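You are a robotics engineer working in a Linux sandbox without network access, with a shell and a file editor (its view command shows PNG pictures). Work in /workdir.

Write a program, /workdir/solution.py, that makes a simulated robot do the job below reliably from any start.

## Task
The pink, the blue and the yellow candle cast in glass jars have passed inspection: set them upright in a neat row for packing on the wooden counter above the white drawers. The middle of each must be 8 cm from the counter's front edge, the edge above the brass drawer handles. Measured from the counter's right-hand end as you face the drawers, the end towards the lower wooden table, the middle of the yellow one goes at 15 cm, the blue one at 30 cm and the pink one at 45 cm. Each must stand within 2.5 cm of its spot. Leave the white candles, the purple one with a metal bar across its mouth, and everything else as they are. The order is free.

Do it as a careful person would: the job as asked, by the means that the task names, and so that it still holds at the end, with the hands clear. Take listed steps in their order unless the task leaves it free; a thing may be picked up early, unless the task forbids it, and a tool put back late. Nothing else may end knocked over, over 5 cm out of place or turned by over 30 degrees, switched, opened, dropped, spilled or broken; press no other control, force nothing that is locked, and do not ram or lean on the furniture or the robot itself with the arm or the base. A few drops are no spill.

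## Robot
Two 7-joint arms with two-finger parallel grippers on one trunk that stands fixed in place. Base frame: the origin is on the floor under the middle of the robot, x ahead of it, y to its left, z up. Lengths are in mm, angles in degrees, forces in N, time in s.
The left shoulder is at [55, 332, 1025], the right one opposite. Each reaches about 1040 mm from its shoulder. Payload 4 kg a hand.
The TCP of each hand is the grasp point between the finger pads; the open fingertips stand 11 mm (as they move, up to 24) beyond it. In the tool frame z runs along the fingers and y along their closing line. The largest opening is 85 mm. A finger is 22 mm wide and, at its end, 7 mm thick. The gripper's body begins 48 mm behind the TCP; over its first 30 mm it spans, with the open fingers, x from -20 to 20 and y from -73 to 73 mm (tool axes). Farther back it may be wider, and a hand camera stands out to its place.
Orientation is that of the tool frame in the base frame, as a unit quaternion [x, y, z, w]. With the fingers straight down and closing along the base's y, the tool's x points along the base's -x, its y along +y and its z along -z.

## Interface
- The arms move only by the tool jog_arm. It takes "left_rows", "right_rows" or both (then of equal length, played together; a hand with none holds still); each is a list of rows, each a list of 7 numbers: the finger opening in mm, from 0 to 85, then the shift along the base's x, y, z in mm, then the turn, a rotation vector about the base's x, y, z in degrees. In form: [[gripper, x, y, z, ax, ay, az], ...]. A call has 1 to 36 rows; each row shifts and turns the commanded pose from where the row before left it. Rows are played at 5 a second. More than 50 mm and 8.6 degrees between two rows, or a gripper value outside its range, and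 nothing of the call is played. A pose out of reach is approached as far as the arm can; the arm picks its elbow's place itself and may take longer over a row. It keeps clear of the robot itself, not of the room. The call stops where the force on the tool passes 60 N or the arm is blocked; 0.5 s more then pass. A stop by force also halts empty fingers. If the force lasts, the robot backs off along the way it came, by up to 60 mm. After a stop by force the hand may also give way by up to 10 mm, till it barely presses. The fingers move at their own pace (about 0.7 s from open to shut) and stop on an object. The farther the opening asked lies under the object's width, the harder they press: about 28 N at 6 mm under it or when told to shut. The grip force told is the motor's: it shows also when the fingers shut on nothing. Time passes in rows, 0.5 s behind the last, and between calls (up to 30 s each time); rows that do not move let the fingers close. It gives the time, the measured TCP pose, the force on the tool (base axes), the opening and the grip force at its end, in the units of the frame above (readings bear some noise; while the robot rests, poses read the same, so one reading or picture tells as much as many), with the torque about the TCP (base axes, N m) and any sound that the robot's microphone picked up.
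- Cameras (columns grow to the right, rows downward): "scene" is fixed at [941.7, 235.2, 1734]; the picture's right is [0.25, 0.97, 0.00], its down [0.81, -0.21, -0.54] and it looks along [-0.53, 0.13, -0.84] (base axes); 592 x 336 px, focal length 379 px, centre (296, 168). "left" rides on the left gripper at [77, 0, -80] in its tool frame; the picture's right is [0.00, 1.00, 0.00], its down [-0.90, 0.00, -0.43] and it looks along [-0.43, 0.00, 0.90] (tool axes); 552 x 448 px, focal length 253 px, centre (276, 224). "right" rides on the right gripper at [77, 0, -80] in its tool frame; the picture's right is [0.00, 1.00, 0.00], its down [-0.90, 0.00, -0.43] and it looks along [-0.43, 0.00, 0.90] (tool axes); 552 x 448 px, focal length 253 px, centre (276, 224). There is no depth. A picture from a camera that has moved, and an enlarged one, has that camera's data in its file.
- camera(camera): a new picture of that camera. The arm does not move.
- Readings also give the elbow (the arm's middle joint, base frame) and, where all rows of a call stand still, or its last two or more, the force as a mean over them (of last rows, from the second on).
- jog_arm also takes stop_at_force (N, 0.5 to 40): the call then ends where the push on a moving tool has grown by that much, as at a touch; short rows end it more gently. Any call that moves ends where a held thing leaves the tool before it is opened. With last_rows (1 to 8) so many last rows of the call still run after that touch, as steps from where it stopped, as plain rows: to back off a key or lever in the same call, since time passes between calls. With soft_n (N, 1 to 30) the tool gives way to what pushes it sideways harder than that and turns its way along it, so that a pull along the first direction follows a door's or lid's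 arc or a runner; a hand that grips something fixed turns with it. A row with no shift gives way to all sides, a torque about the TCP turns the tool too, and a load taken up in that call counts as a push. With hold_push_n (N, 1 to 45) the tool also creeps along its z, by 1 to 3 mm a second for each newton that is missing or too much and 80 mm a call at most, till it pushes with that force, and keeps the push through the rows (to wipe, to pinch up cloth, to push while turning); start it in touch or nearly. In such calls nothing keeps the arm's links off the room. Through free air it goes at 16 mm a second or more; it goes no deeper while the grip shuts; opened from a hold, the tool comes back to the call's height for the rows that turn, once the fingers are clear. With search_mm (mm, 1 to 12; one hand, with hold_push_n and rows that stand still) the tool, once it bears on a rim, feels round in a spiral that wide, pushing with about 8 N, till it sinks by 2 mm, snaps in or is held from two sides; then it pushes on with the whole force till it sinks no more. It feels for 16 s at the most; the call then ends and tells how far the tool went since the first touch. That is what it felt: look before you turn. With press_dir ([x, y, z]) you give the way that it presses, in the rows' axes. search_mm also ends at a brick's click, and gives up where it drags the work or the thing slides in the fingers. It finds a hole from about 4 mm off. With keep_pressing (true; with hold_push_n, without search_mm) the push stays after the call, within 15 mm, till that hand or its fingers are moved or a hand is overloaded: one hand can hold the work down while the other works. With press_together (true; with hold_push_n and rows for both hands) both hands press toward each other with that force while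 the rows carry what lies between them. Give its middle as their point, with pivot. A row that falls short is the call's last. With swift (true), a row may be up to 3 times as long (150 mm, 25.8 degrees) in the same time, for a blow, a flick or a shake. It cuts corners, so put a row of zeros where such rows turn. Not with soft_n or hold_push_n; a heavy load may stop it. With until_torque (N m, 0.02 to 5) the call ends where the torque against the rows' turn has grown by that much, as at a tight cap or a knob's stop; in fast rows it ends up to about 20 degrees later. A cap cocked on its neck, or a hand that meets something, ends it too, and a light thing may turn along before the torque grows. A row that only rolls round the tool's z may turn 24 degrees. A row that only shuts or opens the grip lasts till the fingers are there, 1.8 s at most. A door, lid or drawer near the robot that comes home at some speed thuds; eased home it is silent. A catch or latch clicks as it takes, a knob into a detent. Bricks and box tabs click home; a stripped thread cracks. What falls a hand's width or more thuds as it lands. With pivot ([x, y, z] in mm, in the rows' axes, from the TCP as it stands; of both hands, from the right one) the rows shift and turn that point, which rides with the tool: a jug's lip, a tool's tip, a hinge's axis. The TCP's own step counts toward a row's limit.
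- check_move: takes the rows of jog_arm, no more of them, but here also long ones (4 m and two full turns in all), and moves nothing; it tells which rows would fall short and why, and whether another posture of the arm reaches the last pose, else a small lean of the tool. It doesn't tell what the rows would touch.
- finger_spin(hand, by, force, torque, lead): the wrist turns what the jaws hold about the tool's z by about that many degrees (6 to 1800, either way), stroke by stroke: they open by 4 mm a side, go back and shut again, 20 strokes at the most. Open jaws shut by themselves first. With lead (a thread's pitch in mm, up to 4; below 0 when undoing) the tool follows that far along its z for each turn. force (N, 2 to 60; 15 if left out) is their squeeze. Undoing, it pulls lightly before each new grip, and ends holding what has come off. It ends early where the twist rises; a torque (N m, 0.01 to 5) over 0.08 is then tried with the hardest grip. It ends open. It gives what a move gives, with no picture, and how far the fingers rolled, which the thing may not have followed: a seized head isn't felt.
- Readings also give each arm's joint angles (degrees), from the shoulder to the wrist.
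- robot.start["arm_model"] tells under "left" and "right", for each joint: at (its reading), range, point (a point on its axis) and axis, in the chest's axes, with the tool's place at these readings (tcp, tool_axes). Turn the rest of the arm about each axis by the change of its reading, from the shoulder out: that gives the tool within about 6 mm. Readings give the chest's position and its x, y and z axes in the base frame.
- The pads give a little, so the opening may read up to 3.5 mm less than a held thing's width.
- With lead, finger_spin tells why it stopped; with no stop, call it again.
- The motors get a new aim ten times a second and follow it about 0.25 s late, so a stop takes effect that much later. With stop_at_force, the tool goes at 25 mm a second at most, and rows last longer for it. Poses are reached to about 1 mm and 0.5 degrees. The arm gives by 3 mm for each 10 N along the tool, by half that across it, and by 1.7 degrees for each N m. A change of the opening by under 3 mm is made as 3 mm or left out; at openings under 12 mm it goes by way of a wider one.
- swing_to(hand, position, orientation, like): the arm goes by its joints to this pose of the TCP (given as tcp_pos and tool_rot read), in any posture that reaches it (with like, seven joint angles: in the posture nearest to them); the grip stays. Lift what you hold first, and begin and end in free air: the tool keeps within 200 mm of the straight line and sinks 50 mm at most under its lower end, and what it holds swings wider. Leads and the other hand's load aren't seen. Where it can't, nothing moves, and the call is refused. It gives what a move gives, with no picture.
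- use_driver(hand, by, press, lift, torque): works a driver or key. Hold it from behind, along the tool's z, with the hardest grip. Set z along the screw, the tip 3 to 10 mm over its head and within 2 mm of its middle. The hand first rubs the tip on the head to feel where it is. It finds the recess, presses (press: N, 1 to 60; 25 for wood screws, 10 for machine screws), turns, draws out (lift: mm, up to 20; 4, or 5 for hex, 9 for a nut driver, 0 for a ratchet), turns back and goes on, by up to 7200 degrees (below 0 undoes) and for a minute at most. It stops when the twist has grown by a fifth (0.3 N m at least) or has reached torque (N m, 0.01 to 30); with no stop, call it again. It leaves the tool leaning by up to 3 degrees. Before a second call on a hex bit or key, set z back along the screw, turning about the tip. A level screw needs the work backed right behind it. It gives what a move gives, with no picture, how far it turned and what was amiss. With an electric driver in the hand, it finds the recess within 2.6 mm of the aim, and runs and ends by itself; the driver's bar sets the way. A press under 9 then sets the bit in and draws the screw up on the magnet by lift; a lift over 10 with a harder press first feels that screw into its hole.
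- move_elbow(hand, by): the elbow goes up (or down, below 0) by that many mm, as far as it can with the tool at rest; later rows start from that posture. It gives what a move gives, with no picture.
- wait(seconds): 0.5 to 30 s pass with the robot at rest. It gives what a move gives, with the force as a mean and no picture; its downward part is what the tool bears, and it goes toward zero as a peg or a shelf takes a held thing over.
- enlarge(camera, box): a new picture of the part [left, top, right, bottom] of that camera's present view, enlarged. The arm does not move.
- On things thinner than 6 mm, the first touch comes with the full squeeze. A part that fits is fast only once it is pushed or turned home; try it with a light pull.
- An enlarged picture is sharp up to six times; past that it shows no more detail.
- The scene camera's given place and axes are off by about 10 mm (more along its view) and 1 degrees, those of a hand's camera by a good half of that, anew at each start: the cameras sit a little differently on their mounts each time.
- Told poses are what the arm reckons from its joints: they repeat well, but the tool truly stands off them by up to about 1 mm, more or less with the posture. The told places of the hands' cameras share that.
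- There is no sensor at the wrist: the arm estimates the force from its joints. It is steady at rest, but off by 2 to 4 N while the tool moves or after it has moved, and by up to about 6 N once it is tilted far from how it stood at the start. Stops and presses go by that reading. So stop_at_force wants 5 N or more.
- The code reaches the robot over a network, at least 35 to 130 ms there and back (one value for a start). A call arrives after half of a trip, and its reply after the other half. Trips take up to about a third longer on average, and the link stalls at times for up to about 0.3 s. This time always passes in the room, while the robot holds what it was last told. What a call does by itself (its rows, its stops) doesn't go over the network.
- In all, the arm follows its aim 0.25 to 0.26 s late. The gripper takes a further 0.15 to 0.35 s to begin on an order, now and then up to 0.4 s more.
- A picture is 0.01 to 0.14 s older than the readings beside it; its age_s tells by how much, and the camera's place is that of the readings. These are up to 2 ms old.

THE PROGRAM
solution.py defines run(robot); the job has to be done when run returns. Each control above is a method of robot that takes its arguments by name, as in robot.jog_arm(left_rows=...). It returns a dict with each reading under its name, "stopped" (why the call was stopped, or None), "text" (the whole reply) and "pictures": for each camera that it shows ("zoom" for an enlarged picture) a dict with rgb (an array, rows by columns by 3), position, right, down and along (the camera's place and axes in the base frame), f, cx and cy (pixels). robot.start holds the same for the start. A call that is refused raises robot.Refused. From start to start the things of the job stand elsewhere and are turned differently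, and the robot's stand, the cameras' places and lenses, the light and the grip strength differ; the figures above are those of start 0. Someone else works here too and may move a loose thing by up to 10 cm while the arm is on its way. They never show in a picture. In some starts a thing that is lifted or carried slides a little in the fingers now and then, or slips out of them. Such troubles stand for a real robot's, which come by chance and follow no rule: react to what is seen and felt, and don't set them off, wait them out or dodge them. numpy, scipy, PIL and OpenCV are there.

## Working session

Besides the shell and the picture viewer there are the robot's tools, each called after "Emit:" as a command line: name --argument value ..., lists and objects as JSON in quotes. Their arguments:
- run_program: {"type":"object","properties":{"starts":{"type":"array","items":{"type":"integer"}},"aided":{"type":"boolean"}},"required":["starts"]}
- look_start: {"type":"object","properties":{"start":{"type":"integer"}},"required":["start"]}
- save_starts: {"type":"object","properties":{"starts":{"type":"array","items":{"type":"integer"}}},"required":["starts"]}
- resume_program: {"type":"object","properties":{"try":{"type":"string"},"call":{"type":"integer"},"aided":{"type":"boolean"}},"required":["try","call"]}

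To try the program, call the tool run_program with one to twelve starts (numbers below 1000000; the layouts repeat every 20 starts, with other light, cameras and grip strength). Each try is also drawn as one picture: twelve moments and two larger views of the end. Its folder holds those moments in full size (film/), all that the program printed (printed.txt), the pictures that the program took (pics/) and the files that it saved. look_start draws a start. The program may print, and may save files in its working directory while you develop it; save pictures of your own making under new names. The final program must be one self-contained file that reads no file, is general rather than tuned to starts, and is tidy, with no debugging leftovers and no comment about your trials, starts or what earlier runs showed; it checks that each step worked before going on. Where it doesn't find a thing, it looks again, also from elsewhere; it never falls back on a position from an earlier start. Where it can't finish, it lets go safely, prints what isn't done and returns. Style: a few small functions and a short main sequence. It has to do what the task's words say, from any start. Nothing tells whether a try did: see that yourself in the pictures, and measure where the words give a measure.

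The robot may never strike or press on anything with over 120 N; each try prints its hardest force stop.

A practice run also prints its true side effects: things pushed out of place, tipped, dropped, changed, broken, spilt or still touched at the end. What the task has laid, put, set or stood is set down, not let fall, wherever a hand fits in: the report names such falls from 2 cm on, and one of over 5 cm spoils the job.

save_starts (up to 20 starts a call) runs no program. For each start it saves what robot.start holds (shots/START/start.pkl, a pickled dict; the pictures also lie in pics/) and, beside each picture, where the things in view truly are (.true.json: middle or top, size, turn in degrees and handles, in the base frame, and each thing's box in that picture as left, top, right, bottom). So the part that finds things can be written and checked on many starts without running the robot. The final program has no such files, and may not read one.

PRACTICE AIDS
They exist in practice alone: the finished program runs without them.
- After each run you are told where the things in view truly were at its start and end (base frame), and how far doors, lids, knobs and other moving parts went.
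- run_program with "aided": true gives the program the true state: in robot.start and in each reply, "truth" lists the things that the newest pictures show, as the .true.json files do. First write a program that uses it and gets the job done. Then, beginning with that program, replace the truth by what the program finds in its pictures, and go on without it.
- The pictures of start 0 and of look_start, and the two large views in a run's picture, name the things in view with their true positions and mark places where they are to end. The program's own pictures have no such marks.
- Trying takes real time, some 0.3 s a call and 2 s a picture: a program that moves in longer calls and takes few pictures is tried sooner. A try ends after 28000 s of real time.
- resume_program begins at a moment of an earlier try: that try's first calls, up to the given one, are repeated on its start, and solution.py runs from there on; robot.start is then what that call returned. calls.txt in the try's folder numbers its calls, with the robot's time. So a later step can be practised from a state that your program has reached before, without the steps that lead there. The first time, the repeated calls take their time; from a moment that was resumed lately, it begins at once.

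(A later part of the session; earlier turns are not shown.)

View /workdir/runs/015_start217/film.png

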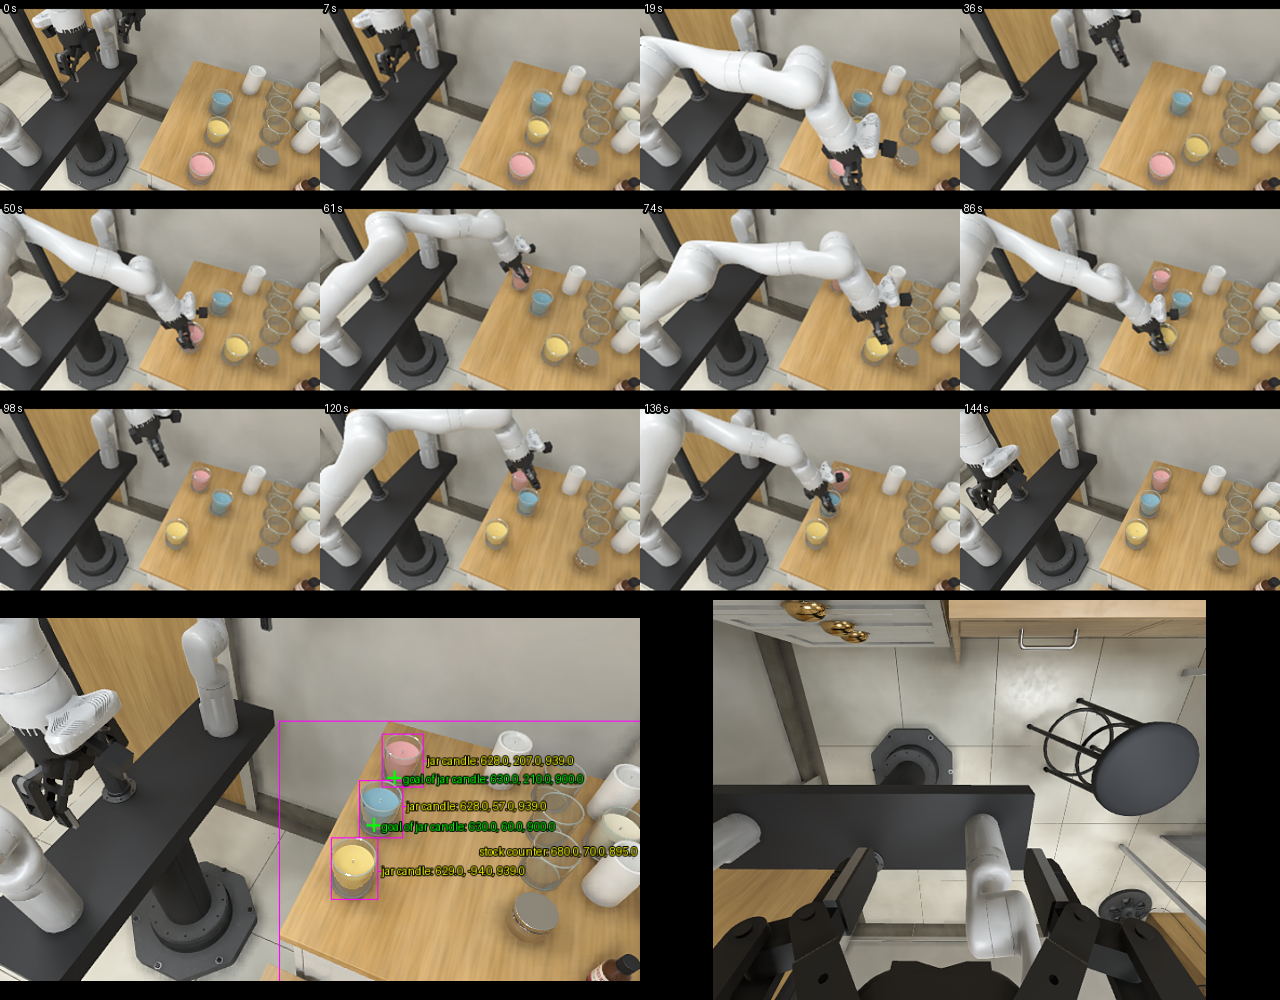

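Emit:
run_program --starts '[300,301,302,303,304,305,306,307,308,309,310,311]'

```text
start 300: the program ran to its end; ended at 160 s after 136 calls; force stops 0; side effects: none; picture: runs/016_start300/film.png
truly, at the start (base frame, mm): jar candle middle [670.0, 529.0, 939.0], turned -135.0 degrees; stock counter top [537.0, 495.0, 895.0], turned -135.0 degrees; jar candle middle [557.0, 614.0, 939.0], turned -135.0 degrees; jar candle middle [775.0, 368.0, 939.0], turned 98.0 degrees
truly, at the end (base frame, mm): jar candle middle [614.0, 347.0, 939.0], turned -153.0 degrees; jar candle middle [509.0, 453.0, 939.0], turned -150.0 degrees; jar candle middle [404.0, 559.0, 939.0], turned 128.0 degrees
truly, parts that move: top stock drawers stock drawer slides from 0 (shut) to 475 (open) mm: 0 at the start, 0 to 0 on the way, 0 at the end; second stock drawers stock drawer slides from 0 (shut) to 475 (open) mm: 0 at the start, 0 to 0 on the way, 0 at the end; table drawer slides from 0 (shut) to 320 (open) mm: 0 at the start, 0 to 0 on the way, 0 at the end
moving the pink candle with the left hand
moving the yellow candle with the left hand
the jar does not sit properly between the fingers; looking again
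moving the yellow candle with the left hand
moving the blue candle with the left hand
the jar does not sit properly between the fingers; looking again
moving the blue candle with the left hand
all three candles stand on their spots

start 301: the program ran to its end; ended at 115 s after 99 calls; force stops 0; side effects: none; picture: runs/016_start301/film.png
truly, at the start (base frame, mm): jar candle middle [810.0, -48.0, 939.0], turned 180.0 degrees; stock counter top [730.0, 70.0, 895.0], turned 180.0 degrees; jar candle middle [790.0, 92.0, 939.0], turned 180.0 degrees; jar candle middle [817.0, -194.0, 939.0], turned -104.0 degrees
truly, at the end (base frame, mm): jar candle middle [676.0, -91.0, 939.0], turned -180.0 degrees; stock counter top [730.0, 70.0, 895.0], turned 180.0 degrees; jar candle middle [675.0, 59.0, 939.0], turned -177.0 degrees; jar candle middle [677.0, 208.0, 939.0], turned -68.0 degrees
truly, parts that move: top stock drawers stock drawer slides from 0 (shut) to 475 (open) mm: 0 at the start, 0 to 0 on the way, 0 at the end; second stock drawers stock drawer slides from 0 (shut) to 475 (open) mm: 0 at the start, 0 to 0 on the way, 0 at the end
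moving the yellow candle with the right hand
moving the blue candle with the right hand
moving the pink candle with the right hand
all three candles stand on their spots

start 302: the program ran to its end; ended at 123 s after 114 calls; force stops 0; side effects: none; picture: runs/016_start302/film.png
truly, at the start (base frame, mm): jar candle middle [452.0, -593.0, 939.0], turned 135.0 degrees; stock counter top [424.0, -467.0, 895.0], turned 135.0 degrees; jar candle middle [537.0, -480.0, 939.0], turned 135.0 degrees; jar candle middle [319.0, -691.0, 939.0], turned -45.0 degrees; candle tin lid middle [523.0, -735.0, 943.0], turned 135.0 degrees; top stock drawers stock drawer middle [493.0, -535.0, 779.0], slid to 0.0 (shut 0.0, open 475.0); candle tin middle [523.0, -735.0, 920.0], turned 135.0 degrees
truly, at the end (base frame, mm): jar candle middle [281.0, -546.0, 939.0], turned 135.0 degrees; stock counter top [424.0, -467.0, 895.0], turned 135.0 degrees; jar candle middle [381.0, -435.0, 939.0], turned 121.0 degrees; jar candle middle [487.0, -329.0, 939.0], turned 10.0 degrees
truly, parts that move: top stock drawers stock drawer slides from 0 (shut) to 475 (open) mm: 0 at the start, 0 to 0 on the way, 0 at the end; second stock drawers stock drawer slides from 0 (shut) to 475 (open) mm: 0 at the start, 0 to 0 on the way, 0 at the end
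moving the pink candle with the right hand
moving the yellow candle with the right hand
the jar does not sit properly between the fingers; looking again
moving the blue candle with the right hand
the jar does not sit properly between the fingers; looking again
moving the blue candle with the right hand
all three candles stand on their spots

start 303: the program ran to its end; ended at 160 s after 125 calls; force stops 0; side effects: none; picture: runs/016_start303/film.png
truly, at the start (base frame, mm): jar candle middle [843.0, 0.0, 939.0], turned -180.0 degrees; stock counter top [730.0, 70.0, 895.0], turned -180.0 degrees; jar candle middle [823.0, 140.0, 939.0], turned -180.0 degrees; jar candle middle [810.0, -149.0, 939.0], turned 114.0 degrees
truly, at the end (base frame, mm): jar candle middle [684.0, -91.0, 939.0], turned 175.0 degrees; stock counter top [730.0, 70.0, 895.0], turned -180.0 degrees; jar candle middle [683.0, 58.0, 939.0], turned 175.0 degrees; jar candle middle [682.0, 208.0, 939.0], turned 141.0 degrees
truly, parts that move: top stock drawers stock drawer slides from 0 (shut) to 475 (open) mm: 0 at the start, 0 to 0 on the way, 0 at the end; second stock drawers stock drawer slides from 0 (shut) to 475 (open) mm: 0 at the start, 0 to 0 on the way, 0 at the end
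moving the pink candle with the right hand
moving the yellow candle with the right hand
the jar does not sit properly between the fingers; looking again
moving the yellow candle with the right hand
moving the blue candle with the right hand
the jar does not sit properly between the fingers; looking again
moving the blue candle with the right hand
all three candles stand on their spots

start 304: the program ran to its end; ended at 133 s after 107 calls; force stops 0; side effects: none; picture: runs/016_start304/film.png
truly, at the start (base frame, mm): jar candle middle [862.0, -50.0, 939.0], turned -180.0 degrees; stock counter top [730.0, 20.0, 895.0], turned -180.0 degrees; jar candle middle [842.0, 90.0, 939.0], turned -180.0 degrees; jar candle middle [694.0, -244.0, 939.0], turned -16.0 degrees
truly, at the end (base frame, mm): jar candle middle [678.0, -141.0, 939.0], turned 177.0 degrees; stock counter top [730.0, 20.0, 895.0], turned -180.0 degrees; jar candle middle [678.0, 9.0, 939.0], turned -179.0 degrees; jar candle middle [677.0, 158.0, 939.0], turned 16.0 degrees
truly, parts that move: top stock drawers stock drawer slides from 0 (shut) to 475 (open) mm: 0 at the start, 0 to 0 on the way, 0 at the end; second stock drawers stock drawer slides from 0 (shut) to 475 (open) mm: 0 at the start, 0 to 0 on the way, 0 at the end; table drawer slides from 0 (shut) to 320 (open) mm: 0 at the start, 0 to 0 on the way, 0 at the end
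moving the pink candle with the right hand
a candle is no longer where it was; looking again
moving the pink candle with the right hand
moving the yellow candle with the right hand
moving the blue candle with the right hand
all three candles stand on their spots

start 305: the program ran to its end; ended at 117 s after 95 calls; force stops 0; side effects: none; picture: runs/016_start305/film.png
truly, at the start (base frame, mm): jar candle middle [760.0, -101.0, 939.0], turned 180.0 degrees; stock counter top [680.0, 20.0, 895.0], turned 180.0 degrees; jar candle middle [740.0, 39.0, 939.0], turned 180.0 degrees; jar candle middle [638.0, -235.0, 939.0], turned -90.0 degrees
truly, at the end (base frame, mm): jar candle middle [628.0, -139.0, 939.0], turned 180.0 degrees; stock counter top [680.0, 20.0, 895.0], turned 180.0 degrees; jar candle middle [629.0, 10.0, 939.0], turned -177.0 degrees; jar candle middle [629.0, 160.0, 939.0], turned -61.0 degrees
truly, parts that move: top stock drawers stock drawer slides from 0 (shut) to 475 (open) mm: 0 at the start, 0 to 0 on the way, 0 at the end; second stock drawers stock drawer slides from 0 (shut) to 475 (open) mm: 0 at the start, 0 to 0 on the way, 0 at the end
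moving the pink candle with the right hand
a candle is no longer where it was; looking again
moving the pink candle with the right hand
moving the yellow candle with the right hand
moving the blue candle with the right hand
all three candles stand on their spots

start 306: the program ran to its end; ended at 128 s after 105 calls; force stops 0; side effects: none; picture: runs/016_start306/film.png
truly, at the start (base frame, mm): jar candle middle [838.0, 0.0, 939.0], turned 180.0 degrees; stock counter top [730.0, 70.0, 895.0], turned 180.0 degrees; jar candle middle [818.0, 140.0, 939.0], turned 180.0 degrees; jar candle middle [717.0, -193.0, 939.0], turned 85.0 degrees
truly, at the end (base frame, mm): jar candle middle [679.0, -91.0, 939.0], turned 178.0 degrees; stock counter top [730.0, 70.0, 895.0], turned 180.0 degrees; jar candle middle [679.0, 58.0, 939.0], turned -179.0 degrees; jar candle middle [679.0, 208.0, 939.0], turned 114.0 degrees
truly, parts that move: top stock drawers stock drawer slides from 0 (shut) to 475 (open) mm: 0 at the start, 0 to 0 on the way, 0 at the end; table drawer slides from 0 (shut) to 320 (open) mm: 0 at the start, 0 to 0 on the way, 0 at the end; second stock drawers stock drawer slides from 0 (shut) to 475 (open) mm: 0 at the start, 0 to 0 on the way, 0 at the end
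moving the pink candle with the right hand
moving the yellow candle with the right hand
moving the blue candle with the right hand
all three candles stand on their spots

start 307: the program ran to its end; ended at 121 s after 97 calls; force stops 0; side effects: none; picture: runs/016_start307/film.png
truly, at the start (base frame, mm): jar candle middle [810.0, -77.0, 939.0], turned 180.0 degrees; stock counter top [730.0, 20.0, 895.0], turned 180.0 degrees; jar candle middle [790.0, 63.0, 939.0], turned 180.0 degrees; jar candle middle [777.0, -202.0, 939.0], turned -102.0 degrees
truly, at the end (base frame, mm): jar candle middle [678.0, -142.0, 939.0], turned 178.0 degrees; stock counter top [730.0, 20.0, 895.0], turned 180.0 degrees; jar candle middle [678.0, 9.0, 939.0], turned -179.0 degrees; jar candle middle [678.0, 158.0, 939.0], turned -73.0 degrees
truly, parts that move: top stock drawers stock drawer slides from 0 (shut) to 475 (open) mm: 0 at the start, 0 to 0 on the way, 0 at the end; second stock drawers stock drawer slides from 0 (shut) to 475 (open) mm: 0 at the start, 0 to 0 on the way, 0 at the end
moving the pink candle with the right hand
moving the yellow candle with the right hand
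moving the blue candle with the right hand
all three candles stand on their spots

start 308: the program ran to its end; ended at 119 s after 109 calls; force stops 0; side effects: none; picture: runs/016_start308/film.png
truly, at the start (base frame, mm): jar candle middle [665.0, 523.0, 939.0], turned -135.0 degrees; stock counter top [537.0, 495.0, 895.0], turned -135.0 degrees; jar candle middle [551.0, 608.0, 939.0], turned -135.0 degrees; jar candle middle [728.0, 418.0, 939.0], turned 87.0 degrees; pillar candle middle [502.0, 799.0, 954.0], turned -135.0 degrees
truly, at the end (base frame, mm): jar candle middle [613.0, 348.0, 939.0], turned -151.0 degrees; stock counter top [537.0, 495.0, 895.0], turned -135.0 degrees; jar candle middle [507.0, 453.0, 939.0], turned -149.0 degrees; jar candle middle [401.0, 560.0, 939.0], turned 134.0 degrees
truly, parts that move: top stock drawers stock drawer slides from 0 (shut) to 475 (open) mm: 0 at the start, 0 to 0 on the way, 0 at the end; second stock drawers stock drawer slides from 0 (shut) to 475 (open) mm: 0 at the start, 0 to 0 on the way, 0 at the end
moving the pink candle with the left hand
moving the yellow candle with the left hand
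moving the blue candle with the left hand
all three candles stand on their spots

start 309: the program ran to its end; ended at 119 s after 99 calls; force stops 0; side effects: none; picture: runs/016_start309/film.png
truly, at the start (base frame, mm): jar candle middle [730.0, -50.0, 939.0], turned 180.0 degrees; stock counter top [680.0, 20.0, 895.0], turned 180.0 degrees; jar candle middle [710.0, 90.0, 939.0], turned 180.0 degrees; jar candle middle [747.0, -192.0, 939.0], turned 163.0 degrees; pillar candle middle [810.0, 260.0, 954.0], turned 180.0 degrees
truly, at the end (base frame, mm): jar candle middle [631.0, -139.0, 939.0], turned 171.0 degrees; stock counter top [680.0, 20.0, 895.0], turned 180.0 degrees; jar candle middle [631.0, 11.0, 939.0], turned 179.0 degrees; jar candle middle [631.0, 160.0, 939.0], turned -168.0 degrees
truly, parts that move: top stock drawers stock drawer slides from 0 (shut) to 475 (open) mm: 0 at the start, 0 to 0 on the way, 0 at the end; second stock drawers stock drawer slides from 0 (shut) to 475 (open) mm: 0 at the start, 0 to 0 on the way, 0 at the end
moving the yellow candle with the right hand
a candle is no longer where it was; looking again
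moving the yellow candle with the right hand
moving the blue candle with the right hand
moving the pink candle with the right hand
all three candles stand on their spots

start 310: the program ran to its end; ended at 179 s after 156 calls; force stops 0; side effects: none; picture: runs/016_start310/film.png
truly, at the start (base frame, mm): jar candle middle [758.0, -50.0, 939.0], turned 180.0 degrees; stock counter top [630.0, 20.0, 895.0], turned 180.0 degrees; jar candle middle [738.0, 90.0, 939.0], turned 180.0 degrees; jar candle middle [735.0, -238.0, 939.0], turned 5.0 degrees
truly, at the end (base frame, mm): jar candle middle [580.0, -144.0, 939.0], turned 176.0 degrees; stock counter top [630.0, 20.0, 895.0], turned 180.0 degrees; jar candle middle [581.0, 6.0, 939.0], turned -176.0 degrees; jar candle middle [581.0, 157.0, 939.0], turned 43.0 degrees
truly, parts that move: top stock drawers stock drawer slides from 0 (shut) to 475 (open) mm: 0 at the start, 0 to 0 on the way, 0 at the end; second stock drawers stock drawer slides from 0 (shut) to 475 (open) mm: 0 at the start, 0 to 0 on the way, 0 at the end
moving the pink candle with the right hand
the jar does not sit properly between the fingers; looking again
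moving the pink candle with the right hand
the jar does not sit properly between the fingers; looking again
moving the pink candle with the right hand
the jar does not sit properly between the fingers; looking again
moving the pink candle with the right hand
moving the yellow candle with the right hand
moving the blue candle with the right hand
all three candles stand on their spots

start 311: the program ran to its end; ended at 116 s after 99 calls; force stops 0; side effects: none; picture: runs/016_start311/film.png
truly, at the start (base frame, mm): jar candle middle [760.0, -84.0, 939.0], turned 180.0 degrees; stock counter top [680.0, 20.0, 895.0], turned 180.0 degrees; jar candle middle [740.0, 56.0, 939.0], turned 180.0 degrees; jar candle middle [718.0, -248.0, 939.0], turned 90.0 degrees; pillar candle middle [840.0, 226.0, 954.0], turned 180.0 degrees
truly, at the end (base frame, mm): jar candle middle [629.0, -142.0, 939.0], turned 179.0 degrees; stock counter top [680.0, 20.0, 895.0], turned 180.0 degrees; jar candle middle [629.0, 7.0, 939.0], turned -178.0 degrees; jar candle middle [628.0, 158.0, 939.0], turned 120.0 degrees
truly, parts that move: top stock drawers stock drawer slides from 0 (shut) to 475 (open) mm: 0 at the start, 0 to 0 on the way, 0 at the end; table drawer slides from 0 (shut) to 320 (open) mm: 0 at the start, 0 to 0 on the way, 0 at the end; second stock drawers stock drawer slides from 0 (shut) to 475 (open) mm: 0 at the start, 0 to 0 on the way, 0 at the end
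moving the pink candle with the right hand
moving the yellow candle with the right hand
moving the blue candle with the right hand
all three candles stand on their spots
```

View /workdir/runs/016_start310/film.png

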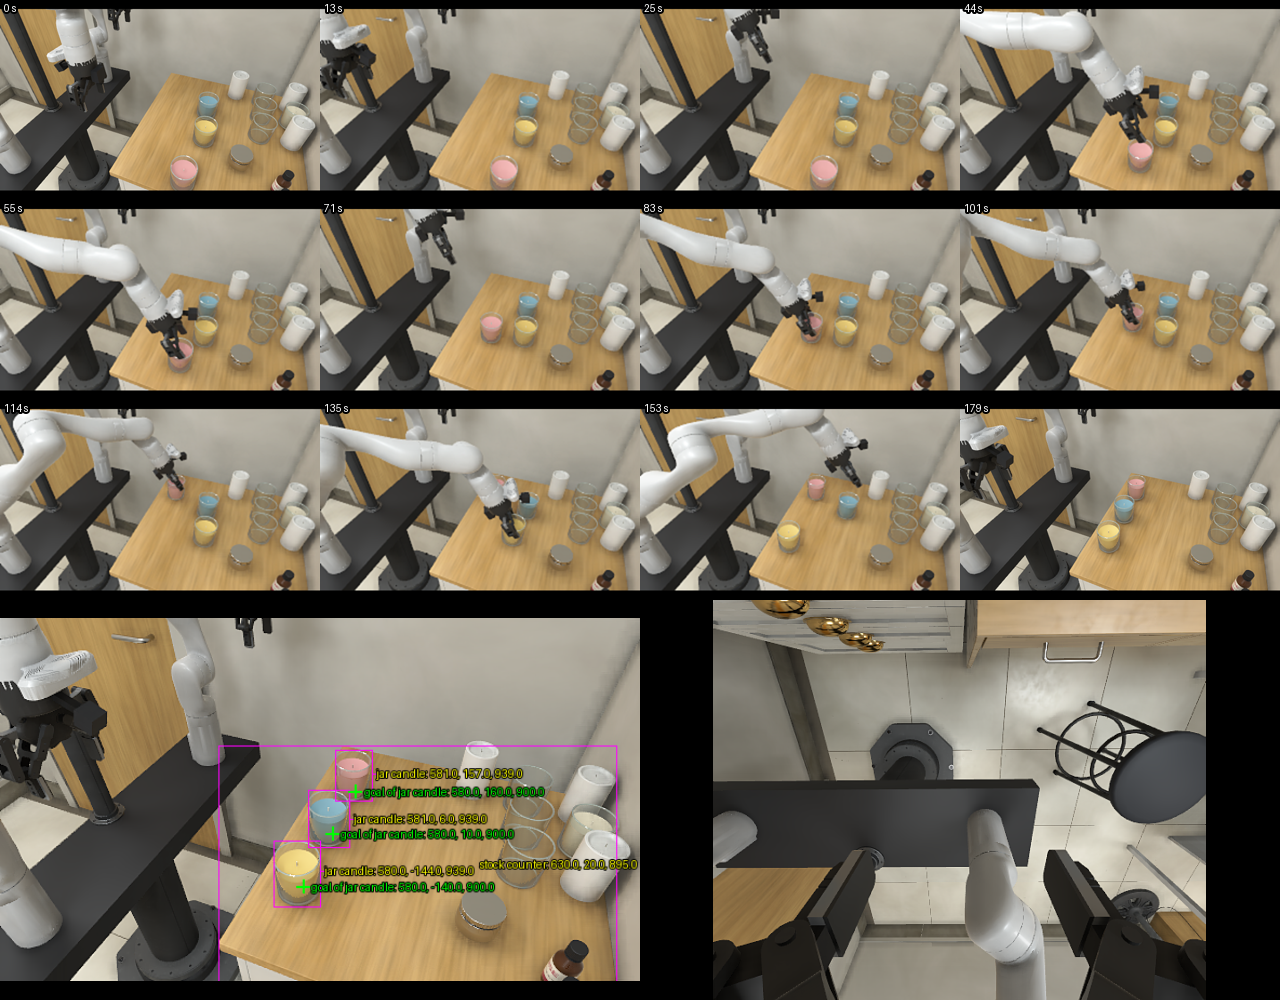

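Emit:
run_program --starts '[312,313,314,315,316,317,318,319,320,322,328,330]'

```text
start 312: the program ran to its end; ended at 122 s after 97 calls; force stops 0; side effects: none; picture: runs/017_start312/film.png
truly, at the start (base frame, mm): jar candle middle [846.0, -50.0, 939.0], turned 180.0 degrees; stock counter top [730.0, 20.0, 895.0], turned 180.0 degrees; jar candle middle [826.0, 90.0, 939.0], turned 180.0 degrees; jar candle middle [783.0, -203.0, 939.0], turned -105.0 degrees
truly, at the end (base frame, mm): jar candle middle [679.0, -138.0, 939.0], turned 178.0 degrees; stock counter top [730.0, 20.0, 895.0], turned 180.0 degrees; jar candle middle [679.0, 13.0, 939.0], turned -180.0 degrees; jar candle middle [679.0, 162.0, 939.0], turned -77.0 degrees
truly, parts that move: top stock drawers stock drawer slides from 0 (shut) to 475 (open) mm: 0 at the start, 0 to 0 on the way, 0 at the end; second stock drawers stock drawer slides from 0 (shut) to 475 (open) mm: 0 at the start, 0 to 0 on the way, 0 at the end; table drawer slides from 0 (shut) to 320 (open) mm: 0 at the start, 0 to 0 on the way, 0 at the end
moving the pink candle with the right hand
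moving the yellow candle with the right hand
moving the blue candle with the right hand
all three candles stand on their spots

start 313: the program ran to its end; ended at 117 s after 99 calls; force stops 0; side effects: none; picture: runs/017_start313/film.png
truly, at the start (base frame, mm): jar candle middle [760.0, -24.0, 939.0], turned 180.0 degrees; stock counter top [680.0, 20.0, 895.0], turned 180.0 degrees; jar candle middle [740.0, 116.0, 939.0], turned 180.0 degrees; jar candle middle [624.0, -251.0, 939.0], turned -115.0 degrees
truly, at the end (base frame, mm): jar candle middle [628.0, -138.0, 939.0], turned 175.0 degrees; stock counter top [680.0, 20.0, 895.0], turned 180.0 degrees; jar candle middle [630.0, 12.0, 939.0], turned -172.0 degrees; jar candle middle [629.0, 161.0, 939.0], turned -83.0 degrees
truly, parts that move: top stock drawers stock drawer slides from 0 (shut) to 475 (open) mm: 0 at the start, 0 to 0 on the way, 0 at the end; table drawer slides from 0 (shut) to 320 (open) mm: 0 at the start, 0 to 0 on the way, 0 at the end; second stock drawers stock drawer slides from 0 (shut) to 475 (open) mm: 0 at the start, 0 to 0 on the way, 0 at the end
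moving the pink candle with the right hand
moving the yellow candle with the right hand
moving the blue candle with the right hand
all three candles stand on their spots

start 314: the program ran to its end; ended at 163 s after 133 calls; force stops 0; side effects: none; picture: runs/017_start314/film.png
truly, at the start (base frame, mm): jar candle middle [811.0, 0.0, 939.0], turned 180.0 degrees; stock counter top [680.0, 70.0, 895.0], turned 180.0 degrees; jar candle middle [791.0, 140.0, 939.0], turned 180.0 degrees; jar candle middle [776.0, -129.0, 939.0], turned -147.0 degrees
truly, at the end (base frame, mm): jar candle middle [625.0, -90.0, 939.0], turned 178.0 degrees; stock counter top [680.0, 70.0, 895.0], turned 180.0 degrees; jar candle middle [627.0, 61.0, 939.0], turned -173.0 degrees; jar candle middle [628.0, 211.0, 939.0], turned -122.0 degrees
truly, parts that move: top stock drawers stock drawer slides from 0 (shut) to 475 (open) mm: 0 at the start, 0 to 0 on the way, 0 at the end; second stock drawers stock drawer slides from 0 (shut) to 475 (open) mm: 0 at the start, 0 to 0 on the way, 0 at the end
moving the pink candle with the right hand
a candle is no longer where it was; looking again
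moving the pink candle with the right hand
the jar does not sit properly between the fingers; looking again
moving the pink candle with the right hand
moving the yellow candle with the right hand
the jar does not sit properly between the fingers; looking again
moving the yellow candle with the right hand
moving the blue candle with the right hand
all three candles stand on their spots

start 315: the program ran to its end; ended at 119 s after 101 calls; force stops 0; side effects: none; picture: runs/017_start315/film.png
truly, at the start (base frame, mm): jar candle middle [710.0, -8.0, 939.0], turned -180.0 degrees; stock counter top [630.0, 20.0, 895.0], turned -180.0 degrees; jar candle middle [690.0, 132.0, 939.0], turned -180.0 degrees; jar candle middle [620.0, -249.0, 939.0], turned -178.0 degrees
truly, at the end (base frame, mm): jar candle middle [580.0, -143.0, 939.0], turned 173.0 degrees; stock counter top [630.0, 20.0, 895.0], turned -180.0 degrees; jar candle middle [582.0, 7.0, 939.0], turned -163.0 degrees; jar candle middle [581.0, 157.0, 939.0], turned -139.0 degrees
truly, parts that move: top stock drawers stock drawer slides from 0 (shut) to 475 (open) mm: 0 at the start, 0 to 0 on the way, 0 at the end; table drawer slides from 0 (shut) to 320 (open) mm: 0 at the start, 0 to 0 on the way, 0 at the end; second stock drawers stock drawer slides from 0 (shut) to 475 (open) mm: 0 at the start, 0 to 0 on the way, 0 at the end
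moving the pink candle with the right hand
moving the yellow candle with the right hand
moving the blue candle with the right hand
all three candles stand on their spots

start 316: the program ran to its end; ended at 148 s after 130 calls; force stops 0; side effects: none; picture: runs/017_start316/film.png
truly, at the start (base frame, mm): jar candle middle [757.0, 0.0, 939.0], turned 180.0 degrees; stock counter top [630.0, 70.0, 895.0], turned 180.0 degrees; jar candle middle [737.0, 140.0, 939.0], turned 180.0 degrees; jar candle middle [576.0, -193.0, 939.0], turned -113.0 degrees
truly, at the end (base frame, mm): jar candle middle [580.0, -91.0, 939.0], turned 179.0 degrees; stock counter top [630.0, 70.0, 895.0], turned 180.0 degrees; jar candle middle [579.0, 59.0, 939.0], turned -175.0 degrees; jar candle middle [579.0, 210.0, 939.0], turned -82.0 degrees
truly, parts that move: top stock drawers stock drawer slides from 0 (shut) to 475 (open) mm: 0 at the start, 0 to 0 on the way, 0 at the end; table drawer slides from 0 (shut) to 320 (open) mm: 0 at the start, 0 to 0 on the way, 0 at the end; second stock drawers stock drawer slides from 0 (shut) to 475 (open) mm: 0 at the start, 0 to 0 on the way, 0 at the end
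moving the pink candle with the right hand
moving the yellow candle with the right hand
the jar does not sit properly between the fingers; looking again
moving the yellow candle with the right hand
moving the blue candle with the right hand
the jar does not sit properly between the fingers; looking again
moving the blue candle with the right hand
all three candles stand on their spots

start 317: the program ran to its end; ended at 114 s after 99 calls; force stops 0; side effects: none; picture: runs/017_start317/film.png
truly, at the start (base frame, mm): jar candle middle [760.0, -26.0, 939.0], turned 180.0 degrees; stock counter top [680.0, 70.0, 895.0], turned 180.0 degrees; jar candle middle [740.0, 114.0, 939.0], turned 180.0 degrees; jar candle middle [746.0, -183.0, 939.0], turned 113.0 degrees
truly, at the end (base frame, mm): jar candle middle [634.0, -91.0, 939.0], turned 178.0 degrees; stock counter top [680.0, 70.0, 895.0], turned 180.0 degrees; jar candle middle [632.0, 59.0, 939.0], turned -178.0 degrees; jar candle middle [634.0, 211.0, 939.0], turned 146.0 degrees
truly, parts that move: top stock drawers stock drawer slides from 0 (shut) to 475 (open) mm: 0 at the start, 0 to 0 on the way, 0 at the end; second stock drawers stock drawer slides from 0 (shut) to 475 (open) mm: 0 at the start, 0 to 0 on the way, 0 at the end
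moving the yellow candle with the right hand
moving the blue candle with the right hand
moving the pink candle with the right hand
all three candles stand on their spots

start 318: the program ran to its end; ended at 112 s after 93 calls; force stops 0; side effects: none; picture: runs/017_start318/film.png
truly, at the start (base frame, mm): jar candle middle [760.0, -49.0, 939.0], turned 180.0 degrees; stock counter top [680.0, 70.0, 895.0], turned 180.0 degrees; jar candle middle [740.0, 91.0, 939.0], turned 180.0 degrees; jar candle middle [793.0, -187.0, 939.0], turned 122.0 degrees
truly, at the end (base frame, mm): jar candle middle [629.0, -87.0, 939.0], turned -179.0 degrees; stock counter top [680.0, 70.0, 895.0], turned 180.0 degrees; jar candle middle [629.0, 62.0, 939.0], turned -177.0 degrees; jar candle middle [629.0, 212.0, 939.0], turned 152.0 degrees
truly, parts that move: top stock drawers stock drawer slides from 0 (shut) to 475 (open) mm: 0 at the start, 0 to 0 on the way, 0 at the end; second stock drawers stock drawer slides from 0 (shut) to 475 (open) mm: 0 at the start, 0 to 0 on the way, 0 at the end
moving the yellow candle with the right hand
moving the blue candle with the right hand
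moving the pink candle with the right hand
all three candles stand on their spots

start 319: the program ran to its end; ended at 122 s after 99 calls; force stops 0; side effects: none; picture: runs/017_start319/film.png
truly, at the start (base frame, mm): jar candle middle [791.0, -50.0, 939.0], turned 180.0 degrees; stock counter top [680.0, 20.0, 895.0], turned 180.0 degrees; jar candle middle [771.0, 90.0, 939.0], turned 180.0 degrees; jar candle middle [748.0, -247.0, 939.0], turned -140.0 degrees
truly, at the end (base frame, mm): jar candle middle [630.0, -140.0, 939.0], turned 177.0 degrees; stock counter top [680.0, 20.0, 895.0], turned 180.0 degrees; jar candle middle [631.0, 10.0, 939.0], turned -180.0 degrees; jar candle middle [630.0, 159.0, 939.0], turned -107.0 degrees
truly, parts that move: top stock drawers stock drawer slides from 0 (shut) to 475 (open) mm: 0 at the start, 0 to 0 on the way, 0 at the end; table drawer slides from 0 (shut) to 320 (open) mm: 0 at the start, 0 to 0 on the way, 0 at the end; second stock drawers stock drawer slides from 0 (shut) to 475 (open) mm: 0 at the start, 0 to 0 on the way, 0 at the end
moving the pink candle with the right hand
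moving the yellow candle with the right hand
moving the blue candle with the right hand
all three candles stand on their spots

start 320: the program ran to its end; ended at 138 s after 117 calls; force stops 0; side effects: none; picture: runs/017_start320/film.png
truly, at the start (base frame, mm): jar candle middle [670.0, 529.0, 939.0], turned -135.0 degrees; stock counter top [537.0, 495.0, 895.0], turned -135.0 degrees; jar candle middle [557.0, 614.0, 939.0], turned -135.0 degrees; jar candle middle [775.0, 368.0, 939.0], turned 98.0 degrees
truly, at the end (base frame, mm): jar candle middle [618.0, 346.0, 939.0], turned -152.0 degrees; stock counter top [537.0, 495.0, 895.0], turned -135.0 degrees; jar candle middle [513.0, 453.0, 939.0], turned -149.0 degrees; jar candle middle [407.0, 557.0, 939.0], turned 127.0 degrees
truly, parts that move: top stock drawers stock drawer slides from 0 (shut) to 475 (open) mm: 0 at the start, 0 to 0 on the way, 0 at the end; second stock drawers stock drawer slides from 0 (shut) to 475 (open) mm: 0 at the start, 0 to 0 on the way, 0 at the end
moving the pink candle with the left hand
a candle is no longer where it was; looking again
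moving the yellow candle with the left hand
moving the blue candle with the left hand
moving the pink candle with the left hand
all three candles stand on their spots

start 322: the program ran to its end; ended at 106 s after 101 calls; force stops 0; side effects: none; picture: runs/017_start322/film.png
truly, at the start (base frame, mm): jar candle middle [452.0, -593.0, 939.0], turned 135.0 degrees; stock counter top [424.0, -467.0, 895.0], turned 135.0 degrees; jar candle middle [537.0, -480.0, 939.0], turned 135.0 degrees; jar candle middle [319.0, -691.0, 939.0], turned -45.0 degrees; candle tin lid middle [523.0, -735.0, 943.0], turned 135.0 degrees; candle tin middle [523.0, -735.0, 920.0], turned 135.0 degrees; empty candle jar middle [650.0, -664.0, 939.0], turned 135.0 degrees; top stock drawers stock drawer middle [493.0, -535.0, 779.0], slid to 0.0 (shut 0.0, open 475.0); fragrance bottle cap middle [566.0, -863.0, 988.0], turned -135.0 degrees; empty candle jar middle [721.0, -593.0, 939.0], turned 135.0 degrees; fragrance bottle cap middle [516.0, -898.0, 988.0], turned -135.0 degrees; fragrance bottle middle [566.0, -863.0, 944.0], turned -135.0 degrees; fragrance bottle middle [516.0, -898.0, 944.0], turned -135.0 degrees; pillar candle middle [728.0, -431.0, 954.0], turned 135.0 degrees; pillar candle middle [735.0, -735.0, 954.0], turned 135.0 degrees; empty candle jar middle [791.0, -523.0, 939.0], turned 135.0 degrees
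truly, at the end (base frame, mm): jar candle middle [275.0, -544.0, 939.0], turned 124.0 degrees; stock counter top [424.0, -467.0, 895.0], turned 135.0 degrees; jar candle middle [381.0, -439.0, 939.0], turned 134.0 degrees; jar candle middle [486.0, -332.0, 939.0], turned 9.0 degrees
truly, parts that move: top stock drawers stock drawer slides from 0 (shut) to 475 (open) mm: 0 at the start, 0 to 0 on the way, 0 at the end; second stock drawers stock drawer slides from 0 (shut) to 475 (open) mm: 0 at the start, 0 to 0 on the way, 0 at the end
moving the pink candle with the right hand
moving the yellow candle with the right hand
moving the blue candle with the right hand
all three candles stand on their spots

start 328: the program ran to its end; ended at 132 s after 112 calls; force stops 0; side effects: none; picture: runs/017_start328/film.png
truly, at the start (base frame, mm): jar candle middle [665.0, 523.0, 939.0], turned -135.0 degrees; stock counter top [537.0, 495.0, 895.0], turned -135.0 degrees; jar candle middle [552.0, 608.0, 939.0], turned -135.0 degrees; jar candle middle [728.0, 418.0, 939.0], turned 87.0 degrees; pillar candle middle [502.0, 799.0, 954.0], turned -135.0 degrees; top stock drawers stock drawer middle [606.0, 564.0, 779.0], slid to 0.0 (shut 0.0, open 475.0)
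truly, at the end (base frame, mm): jar candle middle [617.0, 345.0, 939.0], turned -152.0 degrees; stock counter top [537.0, 495.0, 895.0], turned -135.0 degrees; jar candle middle [512.0, 450.0, 939.0], turned -149.0 degrees; jar candle middle [406.0, 557.0, 939.0], turned 110.0 degrees
truly, parts that move: top stock drawers stock drawer slides from 0 (shut) to 475 (open) mm: 0 at the start, 0 to 0 on the way, 0 at the end; second stock drawers stock drawer slides from 0 (shut) to 475 (open) mm: 0 at the start, 0 to 0 on the way, 0 at the end
moving the pink candle with the left hand
a candle is no longer where it was; looking again
moving the pink candle with the left hand
moving the yellow candle with the left hand
moving the blue candle with the left hand
all three candles stand on their spots

start 330: the program ran to its end; ended at 141 s after 128 calls; force stops 0; side effects: none; picture: runs/017_start330/film.png
truly, at the start (base frame, mm): jar candle middle [758.0, -50.0, 939.0], turned 180.0 degrees; stock counter top [630.0, 20.0, 895.0], turned 180.0 degrees; jar candle middle [738.0, 90.0, 939.0], turned 180.0 degrees; jar candle middle [735.0, -238.0, 939.0], turned 5.0 degrees
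truly, at the end (base frame, mm): jar candle middle [581.0, -141.0, 939.0], turned 178.0 degrees; stock counter top [630.0, 20.0, 895.0], turned 180.0 degrees; jar candle middle [580.0, 10.0, 939.0], turned -172.0 degrees; jar candle middle [578.0, 160.0, 939.0], turned 42.0 degrees
truly, parts that move: top stock drawers stock drawer slides from 0 (shut) to 475 (open) mm: 0 at the start, 0 to 0 on the way, 0 at the end; second stock drawers stock drawer slides from 0 (shut) to 475 (open) mm: 0 at the start, 0 to 0 on the way, 0 at the end
moving the pink candle with the right hand
the jar does not sit properly between the fingers; looking again
moving the pink candle with the right hand
moving the yellow candle with the right hand
moving the blue candle with the right hand
all three candles stand on their spots
```

```bash
cd /workdir && cmp solution.py runs/017_start330/solution.py && cmp solution.py runs/016_start300/solution.py && echo "same file"; grep -nE "DEV|open\(|truth|pickle" solution.py; python3 - <<'E'
import ast,re
s=open('solution.py').read(); t=ast.parse(s)
names={n.name for n in ast.walk(t) if isinstance(n,(ast.FunctionDef,ast.ClassDef))}|{n.id for n in ast.walk(t) if isinstance(n,ast.Name) and isinstance(n.ctx,ast.Store)}|{a.asname or a.name for n in ast.walk(t) if isinstance(n,(ast.Import,ast.ImportFrom)) for a in n.names}
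print('used once only:',[n for n in names if len(re.findall(r'\b'+n+r'\b',s))<2])
E
echo "hold alarms:" $(grep -l "does not sit" runs/01[67]*/printed.txt | wc -l) "moved:" $(grep -l "no longer" runs/01[67]*/printed.txt | wc -l) "finished:" $(grep -l "all three" runs/01[67]*/printed.txt | wc -l)
```

```text
same file
used once only: ['run']
hold alarms: 7 moved: 6 finished: 24
```

View /workdir/runs/017_start328/film.png

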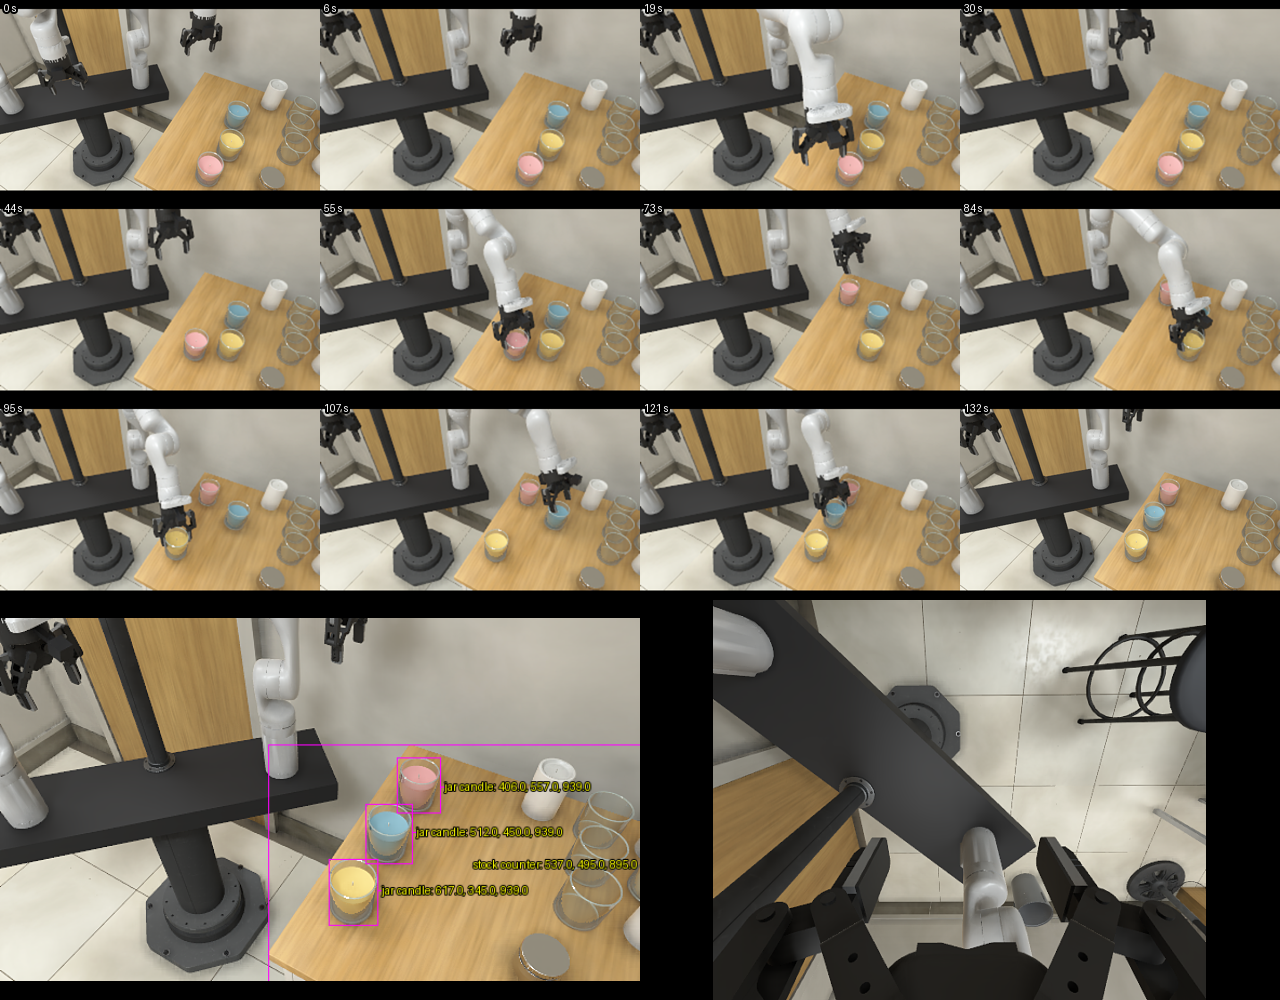

